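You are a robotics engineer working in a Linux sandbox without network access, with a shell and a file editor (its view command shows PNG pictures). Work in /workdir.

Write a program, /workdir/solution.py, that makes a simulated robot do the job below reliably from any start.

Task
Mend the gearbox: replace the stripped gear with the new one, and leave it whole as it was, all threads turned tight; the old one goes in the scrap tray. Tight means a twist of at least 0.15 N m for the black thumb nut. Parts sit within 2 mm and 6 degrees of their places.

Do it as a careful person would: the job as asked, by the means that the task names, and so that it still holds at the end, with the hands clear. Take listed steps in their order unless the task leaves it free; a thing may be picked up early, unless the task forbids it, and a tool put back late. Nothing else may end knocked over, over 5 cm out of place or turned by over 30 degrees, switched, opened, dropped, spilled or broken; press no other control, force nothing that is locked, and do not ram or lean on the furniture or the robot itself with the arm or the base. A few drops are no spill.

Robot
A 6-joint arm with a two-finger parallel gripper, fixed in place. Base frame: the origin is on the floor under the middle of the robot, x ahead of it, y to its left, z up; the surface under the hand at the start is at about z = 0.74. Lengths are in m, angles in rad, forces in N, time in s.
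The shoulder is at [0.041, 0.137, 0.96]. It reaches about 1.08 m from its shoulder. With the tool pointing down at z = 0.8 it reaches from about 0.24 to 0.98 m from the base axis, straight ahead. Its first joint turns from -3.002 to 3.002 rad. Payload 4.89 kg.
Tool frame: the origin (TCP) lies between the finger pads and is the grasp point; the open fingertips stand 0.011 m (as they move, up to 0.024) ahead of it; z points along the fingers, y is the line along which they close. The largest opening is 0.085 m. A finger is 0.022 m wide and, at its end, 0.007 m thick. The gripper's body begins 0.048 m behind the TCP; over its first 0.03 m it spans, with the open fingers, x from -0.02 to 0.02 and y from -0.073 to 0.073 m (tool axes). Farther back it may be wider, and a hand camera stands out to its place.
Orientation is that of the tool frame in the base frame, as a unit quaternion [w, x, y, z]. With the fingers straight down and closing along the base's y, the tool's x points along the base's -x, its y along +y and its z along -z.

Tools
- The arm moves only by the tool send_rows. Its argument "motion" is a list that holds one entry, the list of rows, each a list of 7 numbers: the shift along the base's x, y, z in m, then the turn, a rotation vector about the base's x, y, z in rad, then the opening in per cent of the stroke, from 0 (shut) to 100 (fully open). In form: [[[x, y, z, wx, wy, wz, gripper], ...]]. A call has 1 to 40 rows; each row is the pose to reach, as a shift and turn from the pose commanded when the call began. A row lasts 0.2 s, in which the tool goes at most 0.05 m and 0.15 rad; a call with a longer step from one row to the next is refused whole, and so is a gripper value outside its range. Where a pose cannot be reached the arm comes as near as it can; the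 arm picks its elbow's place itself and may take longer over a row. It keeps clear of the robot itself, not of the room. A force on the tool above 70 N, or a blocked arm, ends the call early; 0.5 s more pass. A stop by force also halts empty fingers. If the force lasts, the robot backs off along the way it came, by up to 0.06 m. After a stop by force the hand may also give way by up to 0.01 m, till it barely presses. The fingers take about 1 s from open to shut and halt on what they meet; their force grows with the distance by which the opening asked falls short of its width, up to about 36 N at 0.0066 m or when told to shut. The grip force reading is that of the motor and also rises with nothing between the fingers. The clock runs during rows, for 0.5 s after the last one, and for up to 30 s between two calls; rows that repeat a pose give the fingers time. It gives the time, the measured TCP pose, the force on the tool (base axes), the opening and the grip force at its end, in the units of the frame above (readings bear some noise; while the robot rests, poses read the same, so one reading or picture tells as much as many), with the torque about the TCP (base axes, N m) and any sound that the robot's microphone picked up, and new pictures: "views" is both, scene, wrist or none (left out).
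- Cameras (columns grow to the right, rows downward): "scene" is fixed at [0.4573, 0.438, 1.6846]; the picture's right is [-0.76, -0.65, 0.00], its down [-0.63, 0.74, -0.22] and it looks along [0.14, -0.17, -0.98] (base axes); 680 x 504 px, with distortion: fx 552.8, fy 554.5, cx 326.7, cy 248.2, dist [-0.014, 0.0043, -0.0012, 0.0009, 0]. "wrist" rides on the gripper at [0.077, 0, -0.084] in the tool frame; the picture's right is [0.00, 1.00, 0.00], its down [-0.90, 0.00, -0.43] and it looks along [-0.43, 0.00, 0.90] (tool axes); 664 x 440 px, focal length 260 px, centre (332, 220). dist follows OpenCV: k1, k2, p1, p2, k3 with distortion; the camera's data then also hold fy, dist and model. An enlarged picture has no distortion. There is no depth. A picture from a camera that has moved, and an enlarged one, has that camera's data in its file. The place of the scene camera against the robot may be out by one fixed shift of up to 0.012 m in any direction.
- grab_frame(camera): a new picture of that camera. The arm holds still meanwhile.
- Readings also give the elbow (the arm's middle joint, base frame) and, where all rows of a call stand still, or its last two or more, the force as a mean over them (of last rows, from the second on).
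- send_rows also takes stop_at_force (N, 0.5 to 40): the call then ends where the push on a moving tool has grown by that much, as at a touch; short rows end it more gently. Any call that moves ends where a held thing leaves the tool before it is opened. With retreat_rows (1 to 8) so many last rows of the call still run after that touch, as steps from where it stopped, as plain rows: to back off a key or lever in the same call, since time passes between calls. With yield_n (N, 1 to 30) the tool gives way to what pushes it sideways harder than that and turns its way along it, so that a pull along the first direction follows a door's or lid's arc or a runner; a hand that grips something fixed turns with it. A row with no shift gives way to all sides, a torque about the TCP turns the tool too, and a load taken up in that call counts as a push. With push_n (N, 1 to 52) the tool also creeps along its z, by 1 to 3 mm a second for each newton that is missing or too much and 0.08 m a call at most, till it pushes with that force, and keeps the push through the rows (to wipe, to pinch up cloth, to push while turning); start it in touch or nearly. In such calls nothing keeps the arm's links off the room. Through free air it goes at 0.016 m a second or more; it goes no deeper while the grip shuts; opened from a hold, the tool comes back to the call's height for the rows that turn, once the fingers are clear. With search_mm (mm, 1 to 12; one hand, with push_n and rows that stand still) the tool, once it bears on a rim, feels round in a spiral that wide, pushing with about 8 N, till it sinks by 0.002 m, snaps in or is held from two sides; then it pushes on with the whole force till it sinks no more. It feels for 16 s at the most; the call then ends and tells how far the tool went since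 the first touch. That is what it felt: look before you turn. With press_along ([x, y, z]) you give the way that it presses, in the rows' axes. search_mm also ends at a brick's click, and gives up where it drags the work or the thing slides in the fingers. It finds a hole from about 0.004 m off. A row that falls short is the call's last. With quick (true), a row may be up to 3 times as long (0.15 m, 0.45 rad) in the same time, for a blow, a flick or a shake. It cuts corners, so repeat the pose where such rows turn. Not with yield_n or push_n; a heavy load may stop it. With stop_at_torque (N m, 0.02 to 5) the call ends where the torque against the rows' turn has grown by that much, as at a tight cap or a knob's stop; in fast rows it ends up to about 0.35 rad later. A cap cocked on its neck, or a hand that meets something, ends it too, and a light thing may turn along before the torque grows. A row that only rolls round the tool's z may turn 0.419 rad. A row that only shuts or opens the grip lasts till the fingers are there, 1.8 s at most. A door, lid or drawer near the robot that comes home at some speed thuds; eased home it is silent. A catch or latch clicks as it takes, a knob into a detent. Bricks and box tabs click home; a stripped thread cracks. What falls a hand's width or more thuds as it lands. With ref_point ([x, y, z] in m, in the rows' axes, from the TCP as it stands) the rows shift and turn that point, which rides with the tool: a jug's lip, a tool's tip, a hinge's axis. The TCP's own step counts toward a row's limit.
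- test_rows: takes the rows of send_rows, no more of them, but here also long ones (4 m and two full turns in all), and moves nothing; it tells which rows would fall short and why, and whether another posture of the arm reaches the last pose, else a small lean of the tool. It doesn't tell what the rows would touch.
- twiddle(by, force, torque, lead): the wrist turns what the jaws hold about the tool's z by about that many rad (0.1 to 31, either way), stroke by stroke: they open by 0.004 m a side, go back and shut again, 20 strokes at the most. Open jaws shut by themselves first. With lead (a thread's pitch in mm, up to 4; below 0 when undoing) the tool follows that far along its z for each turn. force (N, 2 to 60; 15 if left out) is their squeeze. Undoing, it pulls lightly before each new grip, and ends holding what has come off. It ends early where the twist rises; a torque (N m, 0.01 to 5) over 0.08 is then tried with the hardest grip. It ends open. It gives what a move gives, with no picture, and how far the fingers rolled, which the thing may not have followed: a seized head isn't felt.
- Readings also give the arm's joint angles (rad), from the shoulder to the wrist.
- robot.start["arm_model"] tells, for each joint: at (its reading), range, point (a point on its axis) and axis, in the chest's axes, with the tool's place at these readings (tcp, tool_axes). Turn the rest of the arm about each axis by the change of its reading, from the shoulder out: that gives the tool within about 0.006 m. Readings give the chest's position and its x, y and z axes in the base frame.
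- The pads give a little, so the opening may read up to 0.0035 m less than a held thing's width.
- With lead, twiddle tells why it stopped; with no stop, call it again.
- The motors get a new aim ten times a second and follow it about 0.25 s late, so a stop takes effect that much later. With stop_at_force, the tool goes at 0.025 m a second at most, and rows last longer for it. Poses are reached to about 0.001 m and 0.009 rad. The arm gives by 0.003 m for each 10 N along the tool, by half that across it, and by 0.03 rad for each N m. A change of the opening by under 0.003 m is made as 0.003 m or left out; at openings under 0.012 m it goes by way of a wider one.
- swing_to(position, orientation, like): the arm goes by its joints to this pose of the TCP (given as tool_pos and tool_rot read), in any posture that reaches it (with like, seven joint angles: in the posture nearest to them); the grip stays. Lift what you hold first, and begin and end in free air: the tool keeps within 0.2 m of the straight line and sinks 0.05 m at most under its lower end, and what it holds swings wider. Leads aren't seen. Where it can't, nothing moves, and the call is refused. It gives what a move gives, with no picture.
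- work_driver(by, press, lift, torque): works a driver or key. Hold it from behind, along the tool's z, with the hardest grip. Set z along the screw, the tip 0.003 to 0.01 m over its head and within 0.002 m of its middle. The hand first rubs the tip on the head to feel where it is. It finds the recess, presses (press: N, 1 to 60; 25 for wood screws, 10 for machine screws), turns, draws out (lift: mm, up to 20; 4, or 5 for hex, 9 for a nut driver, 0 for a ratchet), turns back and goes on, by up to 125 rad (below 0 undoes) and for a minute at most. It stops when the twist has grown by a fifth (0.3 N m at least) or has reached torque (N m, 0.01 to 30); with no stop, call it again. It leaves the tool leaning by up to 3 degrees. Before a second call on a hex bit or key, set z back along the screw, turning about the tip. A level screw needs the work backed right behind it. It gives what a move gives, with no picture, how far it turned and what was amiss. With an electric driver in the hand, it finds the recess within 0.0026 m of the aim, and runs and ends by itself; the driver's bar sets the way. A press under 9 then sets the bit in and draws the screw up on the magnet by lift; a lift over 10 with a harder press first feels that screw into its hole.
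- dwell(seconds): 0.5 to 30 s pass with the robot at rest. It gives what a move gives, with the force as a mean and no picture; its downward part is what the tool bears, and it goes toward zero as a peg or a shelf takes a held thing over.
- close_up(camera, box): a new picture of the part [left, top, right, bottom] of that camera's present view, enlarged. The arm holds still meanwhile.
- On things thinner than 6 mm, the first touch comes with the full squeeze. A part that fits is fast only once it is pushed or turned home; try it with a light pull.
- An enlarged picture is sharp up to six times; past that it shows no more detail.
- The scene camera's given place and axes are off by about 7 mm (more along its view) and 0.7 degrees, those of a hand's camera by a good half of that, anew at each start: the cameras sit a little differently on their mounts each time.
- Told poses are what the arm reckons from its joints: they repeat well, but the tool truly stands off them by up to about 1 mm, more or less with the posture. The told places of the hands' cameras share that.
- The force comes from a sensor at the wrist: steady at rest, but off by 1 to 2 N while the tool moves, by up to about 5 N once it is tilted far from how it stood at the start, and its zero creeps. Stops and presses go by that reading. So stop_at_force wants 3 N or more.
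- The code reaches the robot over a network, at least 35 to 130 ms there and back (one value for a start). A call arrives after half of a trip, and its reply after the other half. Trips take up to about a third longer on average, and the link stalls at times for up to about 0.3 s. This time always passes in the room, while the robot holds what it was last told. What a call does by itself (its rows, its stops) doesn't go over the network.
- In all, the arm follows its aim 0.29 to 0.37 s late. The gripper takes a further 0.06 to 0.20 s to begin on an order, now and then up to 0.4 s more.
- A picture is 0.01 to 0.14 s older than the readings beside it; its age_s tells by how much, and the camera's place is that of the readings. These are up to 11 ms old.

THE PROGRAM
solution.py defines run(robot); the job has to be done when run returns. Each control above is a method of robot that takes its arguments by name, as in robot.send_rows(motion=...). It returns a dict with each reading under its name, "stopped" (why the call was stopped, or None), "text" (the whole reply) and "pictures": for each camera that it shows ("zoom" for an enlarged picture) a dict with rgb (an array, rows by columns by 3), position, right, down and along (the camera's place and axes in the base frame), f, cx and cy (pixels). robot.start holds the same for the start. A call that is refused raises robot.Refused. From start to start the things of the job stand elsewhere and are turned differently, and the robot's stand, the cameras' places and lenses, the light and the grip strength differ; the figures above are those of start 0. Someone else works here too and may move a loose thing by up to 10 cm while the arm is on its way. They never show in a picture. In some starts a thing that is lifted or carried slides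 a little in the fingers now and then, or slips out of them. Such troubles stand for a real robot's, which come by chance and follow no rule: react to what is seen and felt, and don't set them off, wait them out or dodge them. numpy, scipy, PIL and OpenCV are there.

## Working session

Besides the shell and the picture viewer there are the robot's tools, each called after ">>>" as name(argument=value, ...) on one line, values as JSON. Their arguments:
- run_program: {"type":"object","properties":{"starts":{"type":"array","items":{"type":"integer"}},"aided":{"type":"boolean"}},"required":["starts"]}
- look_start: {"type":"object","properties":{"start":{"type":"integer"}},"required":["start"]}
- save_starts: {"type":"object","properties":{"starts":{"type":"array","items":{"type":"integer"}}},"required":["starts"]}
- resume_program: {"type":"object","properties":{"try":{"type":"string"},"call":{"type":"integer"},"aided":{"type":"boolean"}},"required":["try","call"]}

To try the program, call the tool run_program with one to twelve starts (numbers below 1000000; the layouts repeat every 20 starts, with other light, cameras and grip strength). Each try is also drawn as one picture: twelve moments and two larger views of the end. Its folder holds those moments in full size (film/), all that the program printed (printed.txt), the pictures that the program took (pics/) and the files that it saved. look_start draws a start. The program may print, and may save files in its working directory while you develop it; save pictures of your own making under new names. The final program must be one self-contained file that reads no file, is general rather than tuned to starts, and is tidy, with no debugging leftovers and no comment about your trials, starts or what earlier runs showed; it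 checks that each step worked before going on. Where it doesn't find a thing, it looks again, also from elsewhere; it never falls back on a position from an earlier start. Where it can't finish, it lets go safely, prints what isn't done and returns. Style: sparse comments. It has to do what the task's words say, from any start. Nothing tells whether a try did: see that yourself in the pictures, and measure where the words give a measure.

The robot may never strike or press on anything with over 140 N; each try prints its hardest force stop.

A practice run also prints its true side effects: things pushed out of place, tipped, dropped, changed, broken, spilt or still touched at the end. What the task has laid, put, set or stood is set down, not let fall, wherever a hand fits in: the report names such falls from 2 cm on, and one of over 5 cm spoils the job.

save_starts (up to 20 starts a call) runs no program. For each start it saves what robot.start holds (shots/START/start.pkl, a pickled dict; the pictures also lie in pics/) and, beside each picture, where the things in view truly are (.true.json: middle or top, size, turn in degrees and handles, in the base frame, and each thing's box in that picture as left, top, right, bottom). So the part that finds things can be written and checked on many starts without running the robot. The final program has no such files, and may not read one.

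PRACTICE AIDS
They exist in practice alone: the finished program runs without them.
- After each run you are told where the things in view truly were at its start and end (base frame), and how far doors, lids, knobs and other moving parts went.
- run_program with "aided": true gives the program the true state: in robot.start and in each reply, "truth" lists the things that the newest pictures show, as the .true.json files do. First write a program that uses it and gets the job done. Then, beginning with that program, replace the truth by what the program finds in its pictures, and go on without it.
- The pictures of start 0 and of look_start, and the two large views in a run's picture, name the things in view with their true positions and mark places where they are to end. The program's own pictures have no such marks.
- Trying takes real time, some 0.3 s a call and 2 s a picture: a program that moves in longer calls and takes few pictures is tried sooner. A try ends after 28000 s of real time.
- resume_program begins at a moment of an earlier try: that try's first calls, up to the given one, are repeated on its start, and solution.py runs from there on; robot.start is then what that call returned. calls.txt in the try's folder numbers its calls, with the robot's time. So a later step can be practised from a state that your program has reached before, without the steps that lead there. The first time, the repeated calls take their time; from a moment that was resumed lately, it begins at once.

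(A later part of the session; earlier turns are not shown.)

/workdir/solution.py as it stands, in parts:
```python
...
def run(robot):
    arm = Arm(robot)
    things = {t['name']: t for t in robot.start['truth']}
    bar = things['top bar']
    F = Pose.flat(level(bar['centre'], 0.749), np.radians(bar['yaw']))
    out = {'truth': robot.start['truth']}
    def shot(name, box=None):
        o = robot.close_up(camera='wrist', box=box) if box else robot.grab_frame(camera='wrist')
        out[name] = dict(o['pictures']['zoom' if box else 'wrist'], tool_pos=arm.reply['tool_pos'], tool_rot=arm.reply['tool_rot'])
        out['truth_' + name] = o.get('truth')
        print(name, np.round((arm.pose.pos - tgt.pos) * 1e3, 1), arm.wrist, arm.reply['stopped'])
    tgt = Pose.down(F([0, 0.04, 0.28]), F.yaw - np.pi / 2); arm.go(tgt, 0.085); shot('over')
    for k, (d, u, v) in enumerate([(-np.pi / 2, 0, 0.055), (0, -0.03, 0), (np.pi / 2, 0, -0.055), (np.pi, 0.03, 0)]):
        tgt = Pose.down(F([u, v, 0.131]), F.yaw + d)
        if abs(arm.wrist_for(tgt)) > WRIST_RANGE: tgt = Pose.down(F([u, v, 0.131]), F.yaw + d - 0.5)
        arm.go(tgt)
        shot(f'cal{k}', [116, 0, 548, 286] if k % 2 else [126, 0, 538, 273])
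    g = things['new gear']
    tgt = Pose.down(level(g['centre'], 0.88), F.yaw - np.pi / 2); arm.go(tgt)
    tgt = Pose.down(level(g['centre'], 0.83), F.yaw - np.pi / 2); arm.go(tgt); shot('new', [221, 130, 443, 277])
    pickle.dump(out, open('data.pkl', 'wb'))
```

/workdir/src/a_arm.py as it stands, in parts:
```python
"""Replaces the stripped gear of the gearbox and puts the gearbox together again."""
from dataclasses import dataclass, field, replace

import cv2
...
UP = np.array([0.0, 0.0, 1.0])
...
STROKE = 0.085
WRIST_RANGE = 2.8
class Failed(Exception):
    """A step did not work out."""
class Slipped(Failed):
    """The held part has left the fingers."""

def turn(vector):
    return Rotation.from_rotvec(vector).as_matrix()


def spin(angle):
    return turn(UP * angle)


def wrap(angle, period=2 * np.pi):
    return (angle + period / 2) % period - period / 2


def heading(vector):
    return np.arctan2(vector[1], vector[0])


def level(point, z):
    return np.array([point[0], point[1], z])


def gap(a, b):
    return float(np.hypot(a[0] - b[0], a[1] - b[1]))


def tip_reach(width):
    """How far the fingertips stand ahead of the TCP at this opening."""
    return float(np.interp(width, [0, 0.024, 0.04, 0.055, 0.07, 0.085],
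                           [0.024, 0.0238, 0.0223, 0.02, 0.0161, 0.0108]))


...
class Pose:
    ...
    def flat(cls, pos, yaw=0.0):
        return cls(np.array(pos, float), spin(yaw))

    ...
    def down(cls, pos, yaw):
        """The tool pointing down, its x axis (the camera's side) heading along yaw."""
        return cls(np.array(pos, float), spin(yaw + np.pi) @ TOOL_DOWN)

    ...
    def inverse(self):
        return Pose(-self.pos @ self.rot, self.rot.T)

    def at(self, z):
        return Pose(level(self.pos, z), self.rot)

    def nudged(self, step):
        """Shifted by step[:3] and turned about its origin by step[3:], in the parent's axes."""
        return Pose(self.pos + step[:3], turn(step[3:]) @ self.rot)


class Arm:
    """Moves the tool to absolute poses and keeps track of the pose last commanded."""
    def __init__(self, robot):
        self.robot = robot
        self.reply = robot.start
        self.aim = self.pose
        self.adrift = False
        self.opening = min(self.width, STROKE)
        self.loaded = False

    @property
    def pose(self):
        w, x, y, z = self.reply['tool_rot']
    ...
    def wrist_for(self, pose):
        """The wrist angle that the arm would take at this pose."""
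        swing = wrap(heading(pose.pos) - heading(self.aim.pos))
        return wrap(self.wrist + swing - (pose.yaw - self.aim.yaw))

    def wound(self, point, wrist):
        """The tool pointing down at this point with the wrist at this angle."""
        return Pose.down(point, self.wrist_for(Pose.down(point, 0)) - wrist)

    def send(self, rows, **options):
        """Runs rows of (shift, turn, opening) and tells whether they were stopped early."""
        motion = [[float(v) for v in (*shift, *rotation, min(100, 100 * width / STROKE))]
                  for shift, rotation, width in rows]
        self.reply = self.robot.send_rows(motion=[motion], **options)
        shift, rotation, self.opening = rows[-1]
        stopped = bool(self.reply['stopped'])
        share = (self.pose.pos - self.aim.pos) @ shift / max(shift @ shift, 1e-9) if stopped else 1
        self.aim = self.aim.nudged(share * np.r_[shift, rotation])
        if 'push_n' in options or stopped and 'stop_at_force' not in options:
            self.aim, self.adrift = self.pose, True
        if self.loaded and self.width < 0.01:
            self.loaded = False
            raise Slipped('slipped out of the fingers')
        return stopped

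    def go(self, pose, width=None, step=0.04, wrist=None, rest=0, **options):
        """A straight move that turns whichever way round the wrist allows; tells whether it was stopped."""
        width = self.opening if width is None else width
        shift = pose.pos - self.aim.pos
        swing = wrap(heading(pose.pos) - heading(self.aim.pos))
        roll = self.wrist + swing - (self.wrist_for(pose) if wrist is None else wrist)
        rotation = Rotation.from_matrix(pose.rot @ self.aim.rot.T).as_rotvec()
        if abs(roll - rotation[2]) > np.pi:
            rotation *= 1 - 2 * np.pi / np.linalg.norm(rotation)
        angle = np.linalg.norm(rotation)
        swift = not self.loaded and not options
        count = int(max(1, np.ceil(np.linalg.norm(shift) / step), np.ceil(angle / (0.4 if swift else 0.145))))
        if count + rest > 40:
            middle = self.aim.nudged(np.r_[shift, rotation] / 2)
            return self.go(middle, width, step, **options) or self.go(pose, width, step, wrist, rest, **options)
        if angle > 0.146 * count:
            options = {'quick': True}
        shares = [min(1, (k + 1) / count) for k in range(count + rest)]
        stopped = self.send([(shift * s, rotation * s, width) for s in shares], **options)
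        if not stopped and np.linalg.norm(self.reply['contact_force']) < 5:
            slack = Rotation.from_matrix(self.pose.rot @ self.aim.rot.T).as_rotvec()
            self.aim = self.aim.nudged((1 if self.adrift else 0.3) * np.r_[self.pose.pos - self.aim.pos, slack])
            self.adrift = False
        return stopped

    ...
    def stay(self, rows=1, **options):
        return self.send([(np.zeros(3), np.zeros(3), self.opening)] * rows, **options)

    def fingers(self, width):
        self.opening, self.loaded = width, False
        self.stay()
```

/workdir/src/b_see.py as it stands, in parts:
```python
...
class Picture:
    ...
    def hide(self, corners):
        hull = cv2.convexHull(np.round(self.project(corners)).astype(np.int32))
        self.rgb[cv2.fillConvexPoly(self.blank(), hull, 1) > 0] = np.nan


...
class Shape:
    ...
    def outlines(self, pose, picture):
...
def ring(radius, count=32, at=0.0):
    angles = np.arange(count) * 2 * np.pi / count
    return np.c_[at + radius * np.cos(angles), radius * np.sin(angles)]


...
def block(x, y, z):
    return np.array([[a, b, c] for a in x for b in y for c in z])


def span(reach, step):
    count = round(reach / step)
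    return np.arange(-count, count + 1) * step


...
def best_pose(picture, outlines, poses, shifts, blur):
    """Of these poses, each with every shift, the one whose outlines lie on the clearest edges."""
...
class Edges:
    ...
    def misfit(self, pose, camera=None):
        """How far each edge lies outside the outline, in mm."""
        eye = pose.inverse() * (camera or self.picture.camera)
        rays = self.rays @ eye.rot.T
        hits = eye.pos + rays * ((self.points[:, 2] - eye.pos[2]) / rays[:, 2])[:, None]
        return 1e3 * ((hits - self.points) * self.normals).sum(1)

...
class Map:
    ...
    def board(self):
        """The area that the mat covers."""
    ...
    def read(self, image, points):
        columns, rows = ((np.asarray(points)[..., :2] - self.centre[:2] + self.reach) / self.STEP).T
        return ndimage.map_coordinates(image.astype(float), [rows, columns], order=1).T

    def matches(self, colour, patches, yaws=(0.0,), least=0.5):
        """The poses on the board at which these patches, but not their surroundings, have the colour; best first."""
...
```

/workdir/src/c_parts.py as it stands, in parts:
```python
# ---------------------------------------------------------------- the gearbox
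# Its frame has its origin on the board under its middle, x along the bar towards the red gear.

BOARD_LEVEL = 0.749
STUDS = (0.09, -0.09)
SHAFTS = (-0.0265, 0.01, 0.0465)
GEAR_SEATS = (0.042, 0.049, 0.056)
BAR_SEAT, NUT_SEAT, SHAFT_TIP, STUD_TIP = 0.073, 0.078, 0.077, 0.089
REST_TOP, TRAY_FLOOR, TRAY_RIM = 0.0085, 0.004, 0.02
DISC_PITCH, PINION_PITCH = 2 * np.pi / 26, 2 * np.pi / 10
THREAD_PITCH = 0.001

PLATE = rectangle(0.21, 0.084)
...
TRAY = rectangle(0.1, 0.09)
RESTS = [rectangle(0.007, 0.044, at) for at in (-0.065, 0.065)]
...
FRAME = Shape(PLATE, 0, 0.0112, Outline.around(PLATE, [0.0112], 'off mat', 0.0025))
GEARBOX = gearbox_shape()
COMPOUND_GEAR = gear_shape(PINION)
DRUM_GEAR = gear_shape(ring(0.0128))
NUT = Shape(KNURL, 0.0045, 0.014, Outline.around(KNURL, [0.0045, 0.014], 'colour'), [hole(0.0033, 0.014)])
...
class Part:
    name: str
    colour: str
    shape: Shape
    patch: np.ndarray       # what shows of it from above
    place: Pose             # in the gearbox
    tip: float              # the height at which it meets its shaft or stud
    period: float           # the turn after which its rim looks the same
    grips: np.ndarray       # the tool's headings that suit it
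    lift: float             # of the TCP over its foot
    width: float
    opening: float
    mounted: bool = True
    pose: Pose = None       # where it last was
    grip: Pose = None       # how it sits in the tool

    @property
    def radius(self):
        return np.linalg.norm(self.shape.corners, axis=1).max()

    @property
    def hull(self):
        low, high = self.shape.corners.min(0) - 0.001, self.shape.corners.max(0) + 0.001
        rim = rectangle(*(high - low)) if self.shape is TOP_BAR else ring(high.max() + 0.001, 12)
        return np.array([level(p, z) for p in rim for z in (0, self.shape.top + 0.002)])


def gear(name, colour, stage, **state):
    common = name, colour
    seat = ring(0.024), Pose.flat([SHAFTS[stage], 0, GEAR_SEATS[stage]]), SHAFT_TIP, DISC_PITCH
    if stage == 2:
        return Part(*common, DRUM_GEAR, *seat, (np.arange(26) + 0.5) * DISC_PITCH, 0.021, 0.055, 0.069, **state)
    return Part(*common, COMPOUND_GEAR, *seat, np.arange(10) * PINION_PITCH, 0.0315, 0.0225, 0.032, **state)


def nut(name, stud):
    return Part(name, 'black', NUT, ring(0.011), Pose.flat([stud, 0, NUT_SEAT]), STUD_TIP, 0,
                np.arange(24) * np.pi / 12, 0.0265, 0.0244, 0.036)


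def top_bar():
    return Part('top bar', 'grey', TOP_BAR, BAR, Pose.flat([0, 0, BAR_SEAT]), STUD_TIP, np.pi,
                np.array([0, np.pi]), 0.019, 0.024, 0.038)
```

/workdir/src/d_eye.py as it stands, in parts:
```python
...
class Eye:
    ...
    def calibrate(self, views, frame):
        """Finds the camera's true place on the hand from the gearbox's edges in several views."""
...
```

```bash
cd /workdir && sed -i -E "s/return Shape\(DISC, 0, [0-9.]+, Outline.around\(DISC, \[0, [0-9.]+\]/return Shape(DISC, 0, 0.0055, Outline.around(DISC, [0, 0.0055]/" src/c_parts.py && python3 - <<'E'
s=open('src/a_arm.py').read()
s=s.replace("""        self.loaded = False

    @property
    def pose""","""        self.load = 0.0

    @property
    def pose""")
s=s.replace("""        if self.loaded and self.width < 0.01:
            self.loaded = False
            raise Slipped('slipped out of the fingers')
        return stopped
""","""        if self.width < self.load - 0.003:
            self.fingers(0)
            if self.width < 0.004:
                raise Slipped('slipped out of the fingers')
            self.load = self.width
        return stopped
""")
s=s.replace("not self.loaded and not options","not self.load and not options")
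s=s.replace("self.opening, self.loaded = width, False","self.opening, self.load = width, 0.0")
s=s.replace('''    def send(self''','''    def eased(self, pose):
        """This pose, turned as far as the wrist's range demands."""
        return self.wound(pose.pos, np.clip(self.wrist_for(pose), -WRIST_RANGE, WRIST_RANGE))

    def send(self''')
s=s.replace('''    def nudged(self''','''    def raised(self, height):
        return Pose(self.pos + UP * height, self.rot)

    def turned(self, yaw):
        return Pose(self.pos, self.rot @ spin(yaw))

    def nudged(self''')
open('src/a_arm.py','w').write(s)
s=open('src/c_parts.py').read()
s=s.replace("""    grip: Pose = None       # how it sits in the tool
""","""    grip: Pose = None       # how it sits in the tool
    phase: float = 0.0      # its turn in the gearbox
""")
open('src/c_parts.py','w').write(s)
E
cat > src/e_job.py <<'E'


# ---------------------------------------------------------------- the job

TRAVEL = 0.135      # height of the TCP over the board at which it clears the gearbox with a part
ATTEMPTS = 6
TIGHT = 0.3
HAND = np.vstack([block((-0.025, 0.025), span(0.075, 0.015), (-0.045,)),
                  block(np.linspace(0.04, 0.11, 5), (-0.035, 0, 0.035), (-0.05,))])
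CALIBRATION_VIEWS = [(-0.08, 0.055, -1), (0, 0.055, -1), (0.08, 0.055, -1), (0.02, 0, 0),
                     (-0.04, 0, 0), (0, -0.055, 1), (0.03, 0, 2)]


class Job:
    def __init__(self, robot):
        self.robot = robot
        self.arm = Arm(robot)
        self.eye = Eye(robot, self.arm)
        self.nuts = [nut('nut at the drum end', STUDS[0]), nut('nut at the motor end', STUDS[1])]
        self.bar = top_bar()
        self.old = gear('stripped gear', 'tan', 0)
        self.gears = [gear('new gear', 'white', 0, mounted=False),
                      gear('blue gear', 'blue', 1), gear('red gear', 'red', 2)]
        self.board = self.frame = self.rests = self.tray = self.chart = self.held = None

    def steps(self):
        new, blue, red = self.gears
        return [('find the gearbox', self.find_gearbox),
                *[(f'take off the {p.name}', partial(self.take_off, p)) for p in (*self.nuts, self.bar, red, blue)],
                ('put the stripped gear in the scrap tray', self.scrap),
                *[(f'fit the {p.name}', partial(self.install, p)) for p in (new, blue, red, self.bar)],
                *[(f'screw on and tighten the {p.name}', partial(self.screw_on, p)) for p in self.nuts],
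                ('check the work', self.check)]

    # ------------------------------------------------------------ finding things

    @property
    def travel(self):
        return self.board.pos[2] + TRAVEL

    def rise(self):
        if self.arm.aim.pos[2] < self.travel - 0.002:
            self.arm.reach(self.arm.aim.at(self.travel), step=0.012)

    def look(self, points=None):
        picture = self.eye.look(points)
        if self.held:
            picture.hide((self.arm.pose * self.held.grip)(self.held.hull))
        return picture

    def overviews(self):
        """Pictures of the whole board, each from another place."""
        for along, quarters in ((0, -1), (0.1, -1), (-0.1, -1), (0, 0), (0, 2)):
            self.rise()
            tool = self.board * Pose.down([along, 0, 0.28], quarters * np.pi / 2)
            self.arm.reach(self.arm.eased(tool), None if self.held else STROKE, rest=1)
            yield self.look()

    def lay_out(self, picture, height):
        return Map(picture, self.board([0, 0, height]), 0.42)

    def find_board(self):
        for _ in range(3):
            scene = Picture(self.robot.grab_frame(camera='scene')['pictures']['scene'])
            chart = Map(scene, level(self.arm.pose.pos, BOARD_LEVEL), 0.9)
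            points = chart.points[chart.board()]
            if len(points) * Map.STEP ** 2 > 0.15:
                middle, (length, width), angle = cv2.minAreaRect(points[:, :2].astype(np.float32))
                yaw = np.radians(angle + 90 * (width > length))
                across = heading(middle) - np.pi / 2
                self.board = Pose.flat([*middle, BOARD_LEVEL], across + wrap(yaw - across, np.pi))
                return
            self.arm.reach(Pose(self.arm.aim.pos * [0.8, 0.8, 1], self.arm.aim.rot))
        raise Failed('the board is not in sight')

    def find_frame(self):
        for picture in self.overviews():
            for guess in self.lay_out(picture, FRAME.top).matches('off mat', [PLATE], span(np.pi / 2, 0.05), 0.6):
                guess = guess.raised(-FRAME.top)
                pose = best_pose(picture, FRAME.outlines(guess, picture), [guess.turned(a) for a in span(0.06, 0.02)],
                                 block(span(0.016, 0.002), span(0.016, 0.002), span(0.012, 0.006)), 0.002)
                pose, edges = fit(picture, FRAME, pose, [0.01, 0.01, 0.01, 0, 0, 0.05], (0.004, 0.002))
                if edges.support(pose) < 0.45:
                    continue
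                if self.frame:
                    return Pose.flat(level(pose.pos, self.frame.pos[2]),
                                     self.frame.yaw + wrap(pose.yaw - self.frame.yaw, np.pi))
                chart = Map(picture, pose([0, 0, GEAR_SEATS[2] + DRUM_GEAR.top]), 0.1)
                drum = np.c_[ring(0.02, 24, SHAFTS[2]), np.zeros(24)]
                return max(pose, pose.turned(np.pi), key=lambda p: chart.read(chart.masks['red'], p(drum)).sum())
        raise Failed('the gearbox is not in sight')

    def calibration_views(self, frame):
        views = []
        for x, y, quarters in CALIBRATION_VIEWS:
            tool = frame * Pose.down([x, y, TRAVEL + 0.012], quarters * np.pi / 2)
            self.arm.reach(self.arm.eased(tool), rest=2)
            picture = self.look(frame(block((-0.115, 0.115), (-0.05, 0.05), (FRAME.top,))))
            pose = best_pose(picture, GEARBOX.outlines(frame, picture), [frame.turned(a) for a in span(0.04, 0.02)],
                             block(span(0.024, 0.002), span(0.024, 0.002), span(0.006, 0.006)), 0.0018)
            pose, edges = fit(picture, GEARBOX, pose, [0.01] * 5 + [0.02], (0.003, 0.002, 0.001))
            if edges.support(pose) > 0.5:
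                views.append(edges)
        return views

    def find_gearbox(self):
        """Also finds the camera's true place, and the board's height by a touch on the top bar."""
        self.find_board()
        for _ in range(3):
            frame = self.find_frame()
            views = self.calibration_views(frame)
            if len(views) < len(CALIBRATION_VIEWS) - 1:
                continue
            frame, views = self.eye.calibrate(views, frame)
            if min(view.support(frame) for view in views) < 0.5:
                continue
            above = frame * Pose.down([-0.008, 0, TRAVEL + 0.012], 0)
            self.arm.reach(above, 0.0)
            touched = self.arm.go(above.raised(-0.07), step=0.002, stop_at_force=4)
            surface = self.arm.pose.pos[2] - tip_reach(0) - NUT_SEAT
            self.arm.reach(above, self.nuts[0].opening)
            if touched:
                self.board = self.board.at(surface)
                self.frame, _ = self.eye.calibrate(views, frame.at(surface))
                return
        raise Failed('the gearbox could not be measured')

    def survey(self, yaw=0.0):
        """Measures the loose frame anew, and how a held part sits in the fingers."""
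        for _ in range(3):
            self.rise()
            view = self.frame.turned(yaw)
            self.arm.reach(view * Pose.down([0.012, 0, TRAVEL], 0), rest=2)
            if self.held:
                self.measure_grip()
            picture = self.look(view(block((-0.05, 0.115), (-0.055, 0.055), (FRAME.top,))))
            pose = best_pose(picture, FRAME.outlines(self.frame, picture),
                             [self.frame.turned(a) for a in span(0.06, 0.015)],
                             block(span(0.008, 0.001), span(0.008, 0.001), [0]), 0.001)
            pose, edges = fit(picture, FRAME, pose, LYING, (0.002, 0.001))
            on_end = (np.abs(edges.misfit(pose)) < 0.4) & (edges.normals[:, 0] != 0)
            if edges.support(pose) > 0.6 and on_end.sum() >= 6:
                self.frame = pose
                return
            self.frame = self.find_frame()
        raise Failed('the frame could not be measured')

    def inspect(self, part, guess):
        """Looks closely whether the part is near this pose; if so, gives the picture."""
        self.rise()
        self.arm.reach(Pose.down(level(guess.pos, self.travel), self.grasp(part, guess).yaw), part.opening, rest=2)
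        picture = self.look(np.vstack([guess(part.hull) + d for d in block((-0.02, 0.02), (-0.02, 0.02), [0])]))
        shifts = block(span(0.01, 0.001), span(0.01, 0.001), [0])
        pose, support = recognise(picture, part, guess, shifts, LYING)
        if support < 0.7:
            shifts = block(span(0.012, 0.0015), span(0.012, 0.0015), (0, 0.006, 0.012))
            leans = block(span(0.2, 0.2), span(0.2, 0.2), [0])
            leaning, better = recognise(picture, part, guess, shifts, LEANING, leans)
            if better > support + 0.1:
                pose, support = leaning, better
        if support < 0.55:
            return None
        part.pose = pose
        return picture

    def guesses(self, part):
        if part.mounted:
            self.survey()
            yield self.frame * part.place
        if part.pose:
            yield part.pose
        others = [p.pose.pos for p in (*self.nuts, self.bar, self.old, *self.gears)
                  if p is not part and p.pose and not p.mounted]
        yaws = span(np.pi / 2, 0.03) if part is self.bar else (self.frame.yaw,)
        for picture in self.overviews():
            for match in self.lay_out(picture, part.shape.top).matches(part.colour, [part.patch], yaws):
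                if all(gap(match.pos, other) > 0.015 for other in others):
                    yield match.at(self.board.pos[2])

    def locate(self, part):
        for guess in self.guesses(part):
            picture = self.inspect(part, guess)
            if picture:
                part.mounted = gap(part.pose.pos, self.frame(part.place.pos)) < 0.003
                if part.mounted:
                    part.phase = part.pose.yaw - self.frame.yaw
                return picture
        raise Failed(f'the {part.name} is not in sight')

    def seated(self, part):
        self.survey()
        place = self.frame * part.place
        if not self.inspect(part, place):
            return False
        part.phase = part.pose.yaw - self.frame.yaw
        return (np.linalg.norm(part.pose.pos - place.pos) < 0.0015 and part.pose.tilt < 0.04
                and (part is not self.bar or abs(wrap(part.phase)) < 0.05))

    # ------------------------------------------------------------ handling

    def awkwardness(self, tool):
        """How near the hand would come to the gearbox and to what stands behind the board."""
        hand = self.frame.inverse()(tool(HAND))
        room = np.hypot(np.maximum(np.abs(hand[:, 0]) - STUDS[0], 0), hand[:, 1])
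        crowding = np.where(hand[:, 2] < STUD_TIP + 0.011, 0.03 - room, 0).max()
        behind = self.board.inverse()(tool(HAND))[:, 1].max() - 0.17
        return (300 * max(crowding, 0) + 60 * max(behind, 0) + 20 * (abs(self.arm.wrist_for(tool)) > WRIST_RANGE)
                + 0.3 * abs(wrap(tool.yaw - self.frame.yaw)))

    def grasp(self, part, pose, picture=None):
        """The tool's pose for gripping a part that lies at this pose."""
        tools = [pose * Pose.down([0, 0, part.lift], yaw) for yaw in part.grips]
        costs = [self.awkwardness(tool) for tool in tools]
        if picture and not part.mounted and part.shape is not COMPOUND_GEAR:
            chart = Map(picture, pose.pos, 0.06)
            reach = part.opening / 2 + np.array([0.001, 0.005, 0.009])
            fingers = block(span(0.012, 0.006), np.r_[reach, -reach], [0])
            costs = [c + 10 * chart.read(chart.masks['off mat'], t(fingers)).mean() for c, t in zip(costs, tools)]
        tool = tools[int(np.argmin(costs))]
        return tool.at(max(tool.pos[2], self.board.pos[2] + tip_reach(part.width) + 0.001))

    def pick(self, part):
        for _ in range(ATTEMPTS):
            picture = self.locate(part)
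            tool = self.grasp(part, part.pose, picture)
            self.arm.reach(tool.at(self.travel))
            if not self.arm.go(tool, step=0.005, stop_at_force=8):
                self.arm.fingers(0)
                if abs(self.arm.width - part.width) < 0.003:
                    return self.lift(part)
                self.arm.fingers(part.opening)
        raise Failed(f'the {part.name} could not be gripped')

    def lift(self, part):
        part.grip = self.arm.pose.inverse() * part.pose
        self.held, self.arm.load = part, self.arm.width
        above = self.arm.aim.at(self.travel)
        for _ in range(3):
            if not self.arm.go(above, step=0.005, stop_at_force=12):
                part.mounted = False
                return
        self.release()
        raise Failed(f'the {part.name} is stuck')

    def release(self):
        part, self.held = self.held, None
        part.pose = self.arm.pose * part.grip
        self.arm.fingers(part.opening)

    def measure_grip(self):
        part, tool = self.held, self.arm.pose
        guess = tool * part.grip
        picture = self.eye.look(np.vstack([guess(part.hull) + d for d in block((-0.01, 0.01), (-0.01, 0.01), [0])]))
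        shifts = block(span(0.004, 0.001), [0], span(0.002, 0.002))
        pose, support = recognise(picture, part, guess, shifts, HELD, heading=tool.yaw)
        if support < 0.72:
            shifts = block(span(0.014, 0.001), [0], span(0.012, 0.002))
            leans = block([0], span(0.35, 0.05), [0])
            slid = recognise(picture, part, guess, shifts, HELD, leans, tool.yaw)
            pose, support = max((pose, support), slid, key=lambda result: result[1])
        if support < 0.55:
            raise Askew('sits askew in the fingers')
        part.grip = tool.inverse() * pose

    def lower(self, tool, slow):
        """Goes down till it touches, gently from the height slow on, and gives the height that is left."""
        self.arm.reach(tool.at(self.travel))
        if not self.arm.go(tool.raised(slow), step=0.005, stop_at_force=7):
            self.arm.go(tool.raised(-0.006), step=0.002, stop_at_force=4)
        return self.arm.pose.pos[2] - tool.pos[2]

    def set_down(self, pose, leeway):
        """Sets the held part down at this pose, unless it meets something at another height."""
        part = self.held
        tools = [pose * part.grip.inverse()]
        if part is not self.bar:
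            tools = [pose.turned(yaw) * part.grip.inverse() for yaw in span(np.pi, 0.2)]
        tool = min(tools, key=self.awkwardness)
        self.arm.reach(tool.at(self.travel), rest=1)
        with suppress(Askew):
            self.measure_grip()
        tool = Pose(pose.pos, spin((self.arm.pose * part.grip).yaw)) * part.grip.inverse()
        if abs(self.lower(tool, 0.012)) > leeway:
            self.rise()
            return False
        self.release()
        part.pose = Pose.flat(level(part.pose.pos, pose.pos[2]), part.pose.yaw)
        self.rise()
        return True

    def free_spots(self, part):
        """Clear places on the mat near the gearbox, best first."""
        chart, side = self.chart, np.sign(part.place.pos[0] - 0.02)
        free = chart.masks['mat'] & (np.abs(self.rests.inverse()(chart.points)[..., :2]) > [0.105, 0.03]).any(-1)
        room = ndimage.distance_transform_edt(free) * Map.STEP
        wanted = self.frame([0.15 * side, -0.11, 0] if part.shape is NUT else [0.05 * side, 0.108, 0])
        cost = np.linalg.norm(chart.points - wanted, axis=-1) + 9 * (room < part.radius + 0.022)
        while cost.min() < 0.4:
            spot = chart.points[np.unravel_index(np.argmin(cost), cost.shape)]
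            yield Pose.flat(level(spot, self.board.pos[2]), self.frame.yaw)
            cost[np.linalg.norm(chart.points - spot, axis=-1) < 0.06] = 9

    def park(self, part):
        if part is self.bar:
            yaw = self.rests.yaw + np.pi * round(wrap((self.arm.pose * part.grip).yaw - self.rests.yaw) / np.pi)
            spots = [Pose.flat(self.rests.pos, yaw)] * 2
        else:
            spots = islice(self.free_spots(part), 4)
        if not any(self.set_down(spot, 0.005) for spot in spots):
            raise Failed(f'there is no room to set the {part.name} down')

    def look_round(self):
        for picture in self.overviews():
            self.chart = self.lay_out(picture, 0.004)
            if not self.rests:
                found = self.lay_out(picture, REST_TOP).matches('off mat', RESTS, span(np.pi / 2, 0.03))
                self.rests = found[0] if found else None
            if self.rests:
                return
        raise Failed('the rests for the top bar are not in sight')

    def move(self, part, take, put):
        """Takes a part and puts it somewhere, taking it up again if it slips."""
        for _ in range(ATTEMPTS):
            try:
                take(part)
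                return put(part)
            except Askew as trouble:
                print(f'The {part.name} {trouble}.')
                self.park(part)
            except Slipped as trouble:
                print(f'The {part.name} {trouble}.')
                self.held = None
                under = self.arm.pose * part.grip
                part.mounted = gap(under.pos, self.frame(part.place.pos)) < 0.01
                part.pose = Pose.flat(level(under.pos, self.board.pos[2]), under.yaw)
            take = self.pick
        raise Failed(f'the {part.name} keeps slipping')

    # ------------------------------------------------------------ taking apart

    def take_off(self, part):
        self.look_round()
        self.move(part, self.unscrew if part.shape is NUT else self.pick, self.park)

    def find_tray(self):
        def near_views():
            if self.tray:
                tool = min((Pose.down(self.tray([0, 0, TRAVEL]), yaw) for yaw in span(np.pi, 0.2)),
                           key=lambda t: self.awkwardness(t.raised(-0.1)))
                self.arm.reach(Pose(tool([-0.06, 0, 0]), tool.rot), rest=1)
                yield self.look()

        for picture in chain(near_views(), self.overviews()):
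            found = self.lay_out(picture, 0.8 * TRAY_RIM).matches('orange', [TRAY], span(np.pi / 2, 0.1), 0.75)
            if found:
                self.tray = found[0].at(self.board.pos[2])
                return
        raise Failed('the scrap tray is not in sight')

    def put_in_tray(self, part):
        for _ in range(3):
            self.find_tray()
            if self.set_down(self.tray.raised(TRAY_FLOOR), 0.008):
                return
        raise Failed(f'the {part.name} does not go into the tray')

    def in_tray(self):
        chart = Map(self.locate(self.old), self.old.pose.pos, 0.05)
        return chart.read(chart.masks['orange'], self.old.pose.pos[:2] + ring(0.034)).mean() > 0.6

    def scrap(self):
        for _ in range(3):
            self.tray = None
            self.find_tray()
            self.move(self.old, self.pick, self.put_in_tray)
            if self.in_tray():
                return
        raise Failed('the stripped gear does not stay in the tray')

    # ------------------------------------------------------------ putting together

    def meshing_phase(self, part):
        """The turn at which a gear's teeth fall between those of the pinion that drives it."""
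        stage = self.gears.index(part)
        if stage == 0:
            return self.old.phase
        return -wrap(self.gears[stage - 1].phase, PINION_PITCH) * DISC_PITCH / PINION_PITCH

    def seat(self, part):
        """Puts the held part over its shaft or studs and lets go once it is home."""
        home = THREAD_LENGTH if part.shape is NUT else 0.0
        tip = part.tip - part.place.pos[2] - home
        reverse = part is self.bar and part.grip.rot[0, 0] < 0
        for third in (0, 0, 1, -1, 0, 1, -1):
            self.survey(np.pi * reverse)
            phase = 0.0 if part is self.bar else (self.arm.pose * part.grip).yaw - self.frame.yaw
            if part in self.gears:
                phase += wrap(self.meshing_phase(part) + third * DISC_PITCH / 3 - phase, DISC_PITCH)
            tool = (self.frame * part.place).raised(home).turned(phase) * part.grip.inverse()
            height = self.lower(tool, tip + 0.004)
            if abs(height - tip) < 0.003:
                self.arm.stay(3, push_n=6, search_mm=3)
            elif 0.0015 < height < tip:
                self.arm.stay(5, push_n=8)
            if abs(self.arm.pose.pos[2] - tool.pos[2]) < 0.0022:
                self.release()
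                part.mounted = True
                return
        raise Failed(f'the {part.name} does not go home')

    def install(self, part):
        for _ in range(3):
            self.move(part, self.pick, self.seat)
            if self.seated(part):
                return
        raise Failed(f'the {part.name} does not sit right')

    # ------------------------------------------------------------ the nuts

    def regrip(self, part, point, way):
        """Grips a nut with the wrist wound back for a whole stroke; way is 1 to undo and -1 to do up."""
        arm = self.arm
        if arm.opening < part.opening:
            arm.fingers(part.opening)
        tool = arm.wound(point, way * WRIST_RANGE)
        if arm.aim.pos[2] > point[2] + 0.01:
            arm.reach(tool.at(self.travel), wrist=way * WRIST_RANGE)
            arm.go(tool, step=0.005, stop_at_force=8)
        else:
            arm.go(tool, wrist=way * WRIST_RANGE)
        idle = arm.twist
        arm.fingers(0)
        if abs(arm.width - part.width) > 0.003:
            raise Failed(f'the {part.name} could not be gripped')
        return idle

    def stroke(self, way, **options):
        """Turns the gripped nut along its thread and gives the turns made, and whether it came to a stop."""
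        start = self.arm.wrist
        angle = start + way * WRIST_RANGE
        rows = [(UP * share * angle * THREAD_PITCH / (2 * np.pi), UP * share * angle, 0.0)
                for share in np.linspace(0, 1, 15)[1:]]
        stopped = self.arm.send(rows, quick=True, **options)
        return abs(self.arm.wrist - start) / (2 * np.pi), stopped

    def comes_off(self):
        start = self.arm.aim
        before = self.arm.pose.pos[2]
        self.arm.send([(UP * height, np.zeros(3), 0.0) for height in (0.001, 0.002, 0.003, 0.003, 0.003)])
        if self.arm.pose.pos[2] - before > 0.002:
            return True
        self.arm.go(start)
        return False

    def unscrew(self, part):
        self.locate(part)
        turns = 0.0
        for _ in range(14):
            foot = self.frame(part.place.pos) + UP * min(turns * THREAD_PITCH, THREAD_LENGTH)
            self.regrip(part, foot + UP * part.lift, 1)
            turns += self.stroke(1)[0]
            if turns * THREAD_PITCH > THREAD_LENGTH and self.comes_off():
                part.pose = Pose.flat(self.arm.pose.pos - UP * part.lift, self.arm.pose.yaw)
                return self.lift(part)
        raise Failed(f'the {part.name} does not come off')

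    def tighten(self, idle):
        """Turns on in small steps and gives the greatest twist felt."""
        twist = 0.0
        for _ in range(12):
            self.arm.send([(np.zeros(3), -0.035 * UP, 0.0)] * 2)
            twist = max(twist, self.arm.twist - idle)
            if twist > TIGHT:
                break
        return twist

    def screw_down(self, part):
        turns, stopped = 0.0, False
        for _ in range(16):
            foot = self.frame(part.place.pos) + UP * max(THREAD_LENGTH - turns * THREAD_PITCH - 0.0005, 0)
            idle = self.regrip(part, foot + UP * part.lift, -1)
            if stopped and (twist := self.tighten(idle)) > 0.75 * TIGHT:
                self.arm.fingers(part.opening)
                print(f'The {part.name} is tight at {twist:.2f} N m after {turns:.1f} turns.')
                return
            made, stopped = self.stroke(-1, stop_at_torque=0.08)
            turns += made
        raise Failed(f'the {part.name} does not come tight')

    def screw_on(self, part):
        self.move(part, self.pick, self.seat)
        self.survey()
        self.screw_down(part)
        if not self.seated(part):
            raise Failed(f'the {part.name} is not down on the bar')

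    def check(self):
        if not self.in_tray():
            self.scrap()
        for part in (self.bar, *self.nuts):
            if not self.seated(part):
                raise Failed(f'the {part.name} is out of place')

    def withdraw(self):
        """Sets down what is still in the hand and takes the hand away."""
        with suppress(Failed, self.robot.Refused):
            if self.held:
                self.rise()
                self.park(self.held)
        with suppress(Failed, self.robot.Refused):
            if self.held:
                self.arm.go(self.arm.aim.at(self.board.pos[2]), step=0.002, stop_at_force=4)
                self.release()
            self.arm.fingers(max(self.arm.opening, self.nuts[0].opening))
            if self.board:
                next(self.overviews())


def run(robot):
    job = Job(robot)
    steps = job.steps()
    try:
        while steps:
            steps[0][1]()
            steps.pop(0)
        print('The gearbox is mended.')
    except (Failed, robot.Refused) as trouble:
        print(f'Stopped: {trouble}. Not done: {"; ".join(name for name, _ in steps)}.')
    job.withdraw()
E
python3 - <<'E'
s=open('/workdir/src/a_arm.py').read()
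s=s.replace("from dataclasses import dataclass, field, replace\n","from contextlib import suppress\nfrom dataclasses import dataclass, field, replace\nfrom functools import partial\nfrom itertools import chain, islice\n")
s=s.replace('''def turn(vector)''','''class Askew(Failed):
    """The held part has shifted too far to be measured."""


def turn(vector)''')
open('/workdir/src/a_arm.py','w').write(s)
s=open('/workdir/src/c_parts.py').read()
s=s.replace("THREAD_PITCH = 0.001","THREAD_PITCH, THREAD_LENGTH = 0.001, 0.006")
open('/workdir/src/c_parts.py','w').write(s)
E
cat > dev/hook.py <<'E'


import pickle, traceback
_log = open('log.txt', 'w', buffering=1)
_rec = []
_state = {'n': 0, 't': 0, 'truth': None, 'job': None}
def L(*a): print(f"[{_state['n']} {_state['t']:.0f}s]", *a, file=_log)
def six(p): return np.r_[p.pos * 1e3, Rotation.from_matrix(p.rot).as_rotvec() * 1e3].round(1).tolist()
class Proxy:
    def __init__(s, r): s.r = r; s.start = r.start; s.Refused = r.Refused
    def __getattr__(s, name):
        def call(**kw):
            o = getattr(s.r, name)(**kw)
            _state['n'] += 1; _state['t'] = o.get('t', _state['t'])
            _rec.append((name, kw, {k: ({c: {a: b for a, b in p.items() if a != 'rgb'} for c, p in v.items()} if k == 'pictures' else v) for k, v in o.items()}))
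            if o.get('truth'): _state['truth'] = o['truth']
            if name == 'send_rows':
                m = kw['motion'][0]
                extra = [l for l in o['text'].split('\n') if not l.startswith(('t:', 'tool_', 'contact', 'mean f', 'wrist_t', 'grip_', 'joint', 'elbow', 'chest', 'stopped'))]
                L('  rows', len(m), np.round(np.array(m[-1][:3]) * 1e3, 1).tolist(), round(m[-1][5], 2), round(m[-1][6]), {k: v for k, v in kw.items() if k != 'motion'}, '->', o['tool_pos'], o['contact_force'], o['wrist_torque'][2], o['grip_width'], o['joint angles'][-1], (o['stopped'] or '')[:110], extra or '')
            else: L('  ' + name, kw)
            return o
        return call
def _truth(part, pose):
    key = {'top bar': 'top bar', 'red gear': 'red drum'}.get(part.name, 'nut' if 'nut' in part.name else part.name)
    c = pose([0, 0, {'top bar': 0.0025}.get(part.name, 0.007 if 'nut' in part.name else 0.008)])
    ts = [t for t in _state['truth'] or [] if key in t['name'] and 'centre' in t]
    if not ts: return ''
    t = min(ts, key=lambda t: np.linalg.norm(c - t['centre']))
    return f"TRUTH {t['centre']} yaw {t['yaw']} tilt {t.get('tilt')} err {((c - t['centre']) * 1e3).round(1).tolist()}"
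_recognise = recognise
def recognise(picture, part, guess, shifts, slack, *a, **k):
    pose, sup = _recognise(picture, part, guess, shifts, slack, *a, **k)
    L('RECOG', part.name, 'held' if slack is HELD else 'lying' if slack is LYING else 'leaning', round(sup, 2), 'moved', six(guess.inverse() * pose), 'tilt', round(pose.tilt * 1e3), 'yaw', round(np.degrees(pose.yaw), 1), _truth(part, pose))
    return pose, sup
def _wrap(cls, name, after=None):
    f = getattr(cls, name)
    def g(self, *a, **k):
        if not after: L('>>', name, *[x.name for x in a if isinstance(x, Part)])
        r = f(self, *a, **k)
        if after: L(name.upper(), after(self, r, *a))
        return r
    setattr(cls, name, g)
for _n in 'find_gearbox find_frame take_off pick lift park seat scrap install unscrew screw_down check withdraw find_tray'.split(): _wrap(Job, _n)
_wrap(Job, 'survey', lambda s, r, *a: (s.frame.pos[:2] * 1e3).round(2).tolist() + [round(s.frame.yaw * 1e3, 1)])
_wrap(Job, 'lower', lambda s, r, *a: f'height {r * 1e3:.1f} off {((s.arm.pose.pos - a[0].pos)[:2] * 1e3).round(1)} yaw {wrap(s.arm.pose.yaw - a[0].yaw) * 1e3:.0f}')
_wrap(Job, 'seated', lambda s, r, *a: (a[0].name, bool(r), six((s.frame * a[0].place).inverse() * a[0].pose)))
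_wrap(Job, 'measure_grip', lambda s, r, *a: six(Pose.down([0, 0, 0], 0) * s.held.grip))
_wrap(Job, 'tighten', lambda s, r, *a: r)
_wrap(Eye, 'calibrate', lambda s, r, *a: (six(s.correction), six(r[0]), [round(e.support(r[0]), 2) for e in r[1]]))
_run = run
def run(robot):
    try: _run(Proxy(robot))
    except Exception: traceback.print_exc(file=_log); print(traceback.format_exc()[-500:])
    finally: pickle.dump(_rec, open('rec.pkl', 'wb'))
E
cat > dev/build.sh <<'E'
#!/bin/bash
cd /workdir; cat src/[a-z]_*.py > solution.py; for f in "$@"; do cat dev/$f.py >> solution.py; done; python3 -c "compile(open('solution.py').read(),'s','exec')" && python3 -m pyflakes solution.py 2>/dev/null | head; wc -l solution.py
E
chmod +x dev/build.sh; dev/build.sh hook
```

```text
1220 solution.py
```

>>> run_program(starts=[0,3,8,9], aided=true)

```text
start 0: the program ran to its end; ended at 736 s after 428 calls; force stops 0; side effects: none; picture: runs/013_start0/film.png
truly, at the start (base frame, m): new gear middle [0.605, 0.108, 0.757], turned -41.0 degrees; blue gear middle [0.667, 0.29, 0.806], turned -90.0 degrees; red drum gear middle [0.667, 0.253, 0.813], turned -90.0 degrees; top bar middle [0.667, 0.3, 0.824], turned -90.0 degrees; black thumb nut middle [0.667, 0.39, 0.834], turned -90.0 degrees; black thumb nut middle [0.667, 0.21, 0.834], turned -90.0 degrees; stripped gear middle [0.668, 0.326, 0.799], turned -90.0 degrees; scrap top [0.692, 0.545, 0.753], turned -90.0 degrees; motor pinion middle [0.667, 0.363, 0.794], turned to -0.0 degrees (shut 0.0, open 360.0); gearbox frame middle [0.667, 0.3, 0.793], turned -90.0 degrees; gearbox project board middle [0.682, 0.3, 0.75], turned -90.0 degrees
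truly, at the end (base frame, m): new gear middle [0.668, 0.326, 0.799], turned -49.0 degrees; blue gear middle [0.667, 0.29, 0.806], turned 18.0 degrees; red drum gear middle [0.667, 0.253, 0.813], turned -105.0 degrees; top bar middle [0.667, 0.299, 0.824], turned -90.0 degrees; black thumb nut middle [0.668, 0.39, 0.834], turned -125.0 degrees; black thumb nut middle [0.667, 0.21, 0.834], turned -105.0 degrees; stripped gear middle [0.694, 0.547, 0.761], turned -92.0 degrees; scrap top [0.692, 0.545, 0.753], turned -90.0 degrees; gearbox frame middle [0.667, 0.3, 0.793], turned -90.0 degrees; gearbox project board middle [0.682, 0.3, 0.75], turned -90.0 degrees; gearbox leaflet middle [0.95, 0.3, 0.873], turned -90.0 degrees; scrap tray middle [0.692, 0.545, 0.759], turned -90.0 degrees
truly, parts that move: motor pinion turns from 0 (shut) to 360 (open) degrees: -0 at the start, -0 to -0 on the way, 0 at the end
The nut at the drum end is tight at 0.25 N m after 6.0 turns.
The nut at the motor end is tight at 0.38 N m after 6.0 turns.
The gearbox is mended.

start 3: the program ran to its end; ended at 759 s after 431 calls; force stops 0; side effects: none; picture: runs/013_start3/film.png
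truly, at the start (base frame, m): new gear middle [0.617, 0.191, 0.757], turned -30.0 degrees; blue gear middle [0.617, 0.34, 0.806], turned -90.0 degrees; red drum gear middle [0.617, 0.303, 0.813], turned -90.0 degrees; top bar middle [0.617, 0.35, 0.824], turned -90.0 degrees; black thumb nut middle [0.617, 0.44, 0.834], turned -90.0 degrees; black thumb nut middle [0.617, 0.26, 0.834], turned -90.0 degrees; stripped gear middle [0.618, 0.376, 0.799], turned -90.0 degrees; scrap top [0.644, 0.536, 0.753], turned -158.0 degrees; gearbox frame middle [0.617, 0.35, 0.793], turned -90.0 degrees; motor pinion middle [0.617, 0.413, 0.794], turned to -0.0 degrees (shut 0.0, open 360.0); gearbox project board middle [0.632, 0.35, 0.75], turned -90.0 degrees
truly, at the end (base frame, m): new gear middle [0.617, 0.376, 0.799], turned -20.0 degrees; blue gear middle [0.617, 0.34, 0.806], turned -89.0 degrees; red drum gear middle [0.617, 0.304, 0.813], turned -76.0 degrees; top bar middle [0.618, 0.35, 0.824], turned -90.0 degrees; black thumb nut middle [0.617, 0.44, 0.834], turned -128.0 degrees; black thumb nut middle [0.617, 0.26, 0.834], turned -112.0 degrees; stripped gear middle [0.646, 0.537, 0.761], turned -57.0 degrees; scrap top [0.644, 0.536, 0.753], turned -158.0 degrees; motor pinion middle [0.617, 0.413, 0.794], turned to 0.0 degrees (shut 0.0, open 360.0); gearbox frame middle [0.617, 0.35, 0.793], turned -90.0 degrees; gearbox project board middle [0.632, 0.35, 0.75], turned -90.0 degrees; gearbox leaflet middle [0.9, 0.35, 0.873], turned -90.0 degrees; scrap tray middle [0.644, 0.536, 0.759], turned -158.0 degrees
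truly, parts that move: motor pinion turns from 0 (shut) to 360 (open) degrees: -0 at the start, -0 to -0 on the way, 0 at the end
The nut at the drum end is tight at 0.30 N m after 6.0 turns.
The nut at the motor end is tight at 0.26 N m after 6.0 turns.
The gearbox is mended.

start 8: the program ran to its end; ended at 349 s after 180 calls; force stops 0; side effects: none; picture: runs/013_start8/film.png
truly, at the start (base frame, m): new gear middle [0.713, 0.282, 0.757], turned 95.0 degrees; blue gear middle [0.717, 0.44, 0.806], turned -90.0 degrees; red drum gear middle [0.717, 0.403, 0.813], turned -90.0 degrees; top bar middle [0.717, 0.45, 0.824], turned -90.0 degrees; black thumb nut middle [0.717, 0.54, 0.834], turned -90.0 degrees; black thumb nut middle [0.717, 0.36, 0.834], turned -90.0 degrees; stripped gear middle [0.718, 0.476, 0.799], turned -90.0 degrees; scrap top [0.742, 0.695, 0.753], turned -90.0 degrees; teal club t-shirt middle [0.719, -0.081, 0.772], its own corners (two of the hem, then the upper outer ends) [[0.715, -0.002, 0.741], [0.723, -0.074, 0.741], [0.621, -0.13, 0.741], [0.796, -0.026, 0.741]], the middle of its top edge [0.697, -0.165, 0.745], 20% lying open
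truly, at the end (base frame, m): new gear middle [0.713, 0.282, 0.757], turned 95.0 degrees; blue gear middle [0.825, 0.5, 0.757], turned -90.0 degrees; red drum gear middle [0.825, 0.4, 0.757], turned -79.0 degrees; top bar middle [0.627, 0.449, 0.76], turned -89.0 degrees; black thumb nut middle [0.606, 0.598, 0.756], turned -104.0 degrees; black thumb nut middle [0.607, 0.298, 0.756], turned -93.0 degrees; stripped gear middle [0.822, 0.459, 0.76], turned -90.0 degrees; scrap top [0.742, 0.695, 0.753], turned -90.0 degrees; motor pinion middle [0.717, 0.513, 0.794], turned to -0.0 degrees (shut 0.0, open 360.0); gearbox frame middle [0.717, 0.45, 0.793], turned -90.0 degrees; gearbox project board middle [0.732, 0.45, 0.75], turned -90.0 degrees; gearbox leaflet middle [1.0, 0.45, 0.873], turned -90.0 degrees; scrap tray middle [0.742, 0.695, 0.759], turned -90.0 degrees; green lead middle [0.989, 0.145, 0.743]; green plug middle [1.098, 0.171, 0.746], turned -90.0 degrees
truly, parts that move: motor pinion turns from 0 (shut) to 360 (open) degrees: -0 at the start, -0 to -0 on the way, -0 at the end
Stopped: the arm is held up. Not done: put the stripped gear in the scrap tray; fit the new gear; fit the blue gear; fit the red gear; fit the top bar; screw on and tighten the nut at the drum end; screw on and tighten the nut at the motor end; check the work.

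start 9: the program ran to its end; ended at 746 s after 433 calls; force stops 0; side effects: none; picture: runs/013_start9/film.png
truly, at the start (base frame, m): new gear middle [0.458, 0.466, 0.757], turned 167.0 degrees; blue gear middle [0.302, 0.641, 0.806], turned -45.0 degrees; red drum gear middle [0.328, 0.616, 0.813], turned -45.0 degrees; top bar middle [0.295, 0.648, 0.824], turned -45.0 degrees; black thumb nut middle [0.231, 0.712, 0.834], turned -45.0 degrees; black thumb nut middle [0.359, 0.585, 0.834], turned -45.0 degrees; stripped gear middle [0.277, 0.668, 0.799], turned -45.0 degrees; scrap top [0.139, 0.839, 0.753], turned -45.0 degrees; gearbox frame middle [0.295, 0.648, 0.793], turned -45.0 degrees; motor pinion middle [0.25, 0.693, 0.794], turned to -0.0 degrees (shut 0.0, open 360.0); gearbox project board middle [0.305, 0.659, 0.75], turned -45.0 degrees; teal club t-shirt middle [0.672, 0.275, 0.772], its own corners (two of the hem, then the upper outer ends) [[0.613, 0.327, 0.741], [0.67, 0.282, 0.741], [0.637, 0.17, 0.741], [0.688, 0.368, 0.741]], the middle of its top edge [0.715, 0.199, 0.745], 20% lying open
truly, at the end (base frame, m): new gear middle [0.277, 0.667, 0.799], turned 176.0 degrees; blue gear middle [0.302, 0.641, 0.806], turned -47.0 degrees; red drum gear middle [0.328, 0.615, 0.813], turned -44.0 degrees; top bar middle [0.296, 0.648, 0.824], turned -45.0 degrees; black thumb nut middle [0.232, 0.712, 0.834], turned -79.0 degrees; black thumb nut middle [0.359, 0.584, 0.834], turned -67.0 degrees; stripped gear middle [0.141, 0.841, 0.761], turned -46.0 degrees; scrap top [0.139, 0.839, 0.753], turned -45.0 degrees; motor pinion middle [0.251, 0.693, 0.794], turned to -0.0 degrees (shut 0.0, open 360.0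); gearbox frame middle [0.295, 0.648, 0.793], turned -45.0 degrees; gearbox project board middle [0.306, 0.659, 0.75], turned -45.0 degrees; gearbox leaflet middle [0.494, 0.86, 0.873], turned -44.0 degrees; scrap tray middle [0.139, 0.839, 0.759], turned -45.0 degrees
truly, parts that move: motor pinion turns from 0 (shut) to 360 (open) degrees: -0 at the start, -0 to -0 on the way, -0 at the end
The nut at the drum end is tight at 0.24 N m after 6.0 turns.
The nut at the motor end is tight at 0.33 N m after 6.0 turns.
The gearbox is mended.
```

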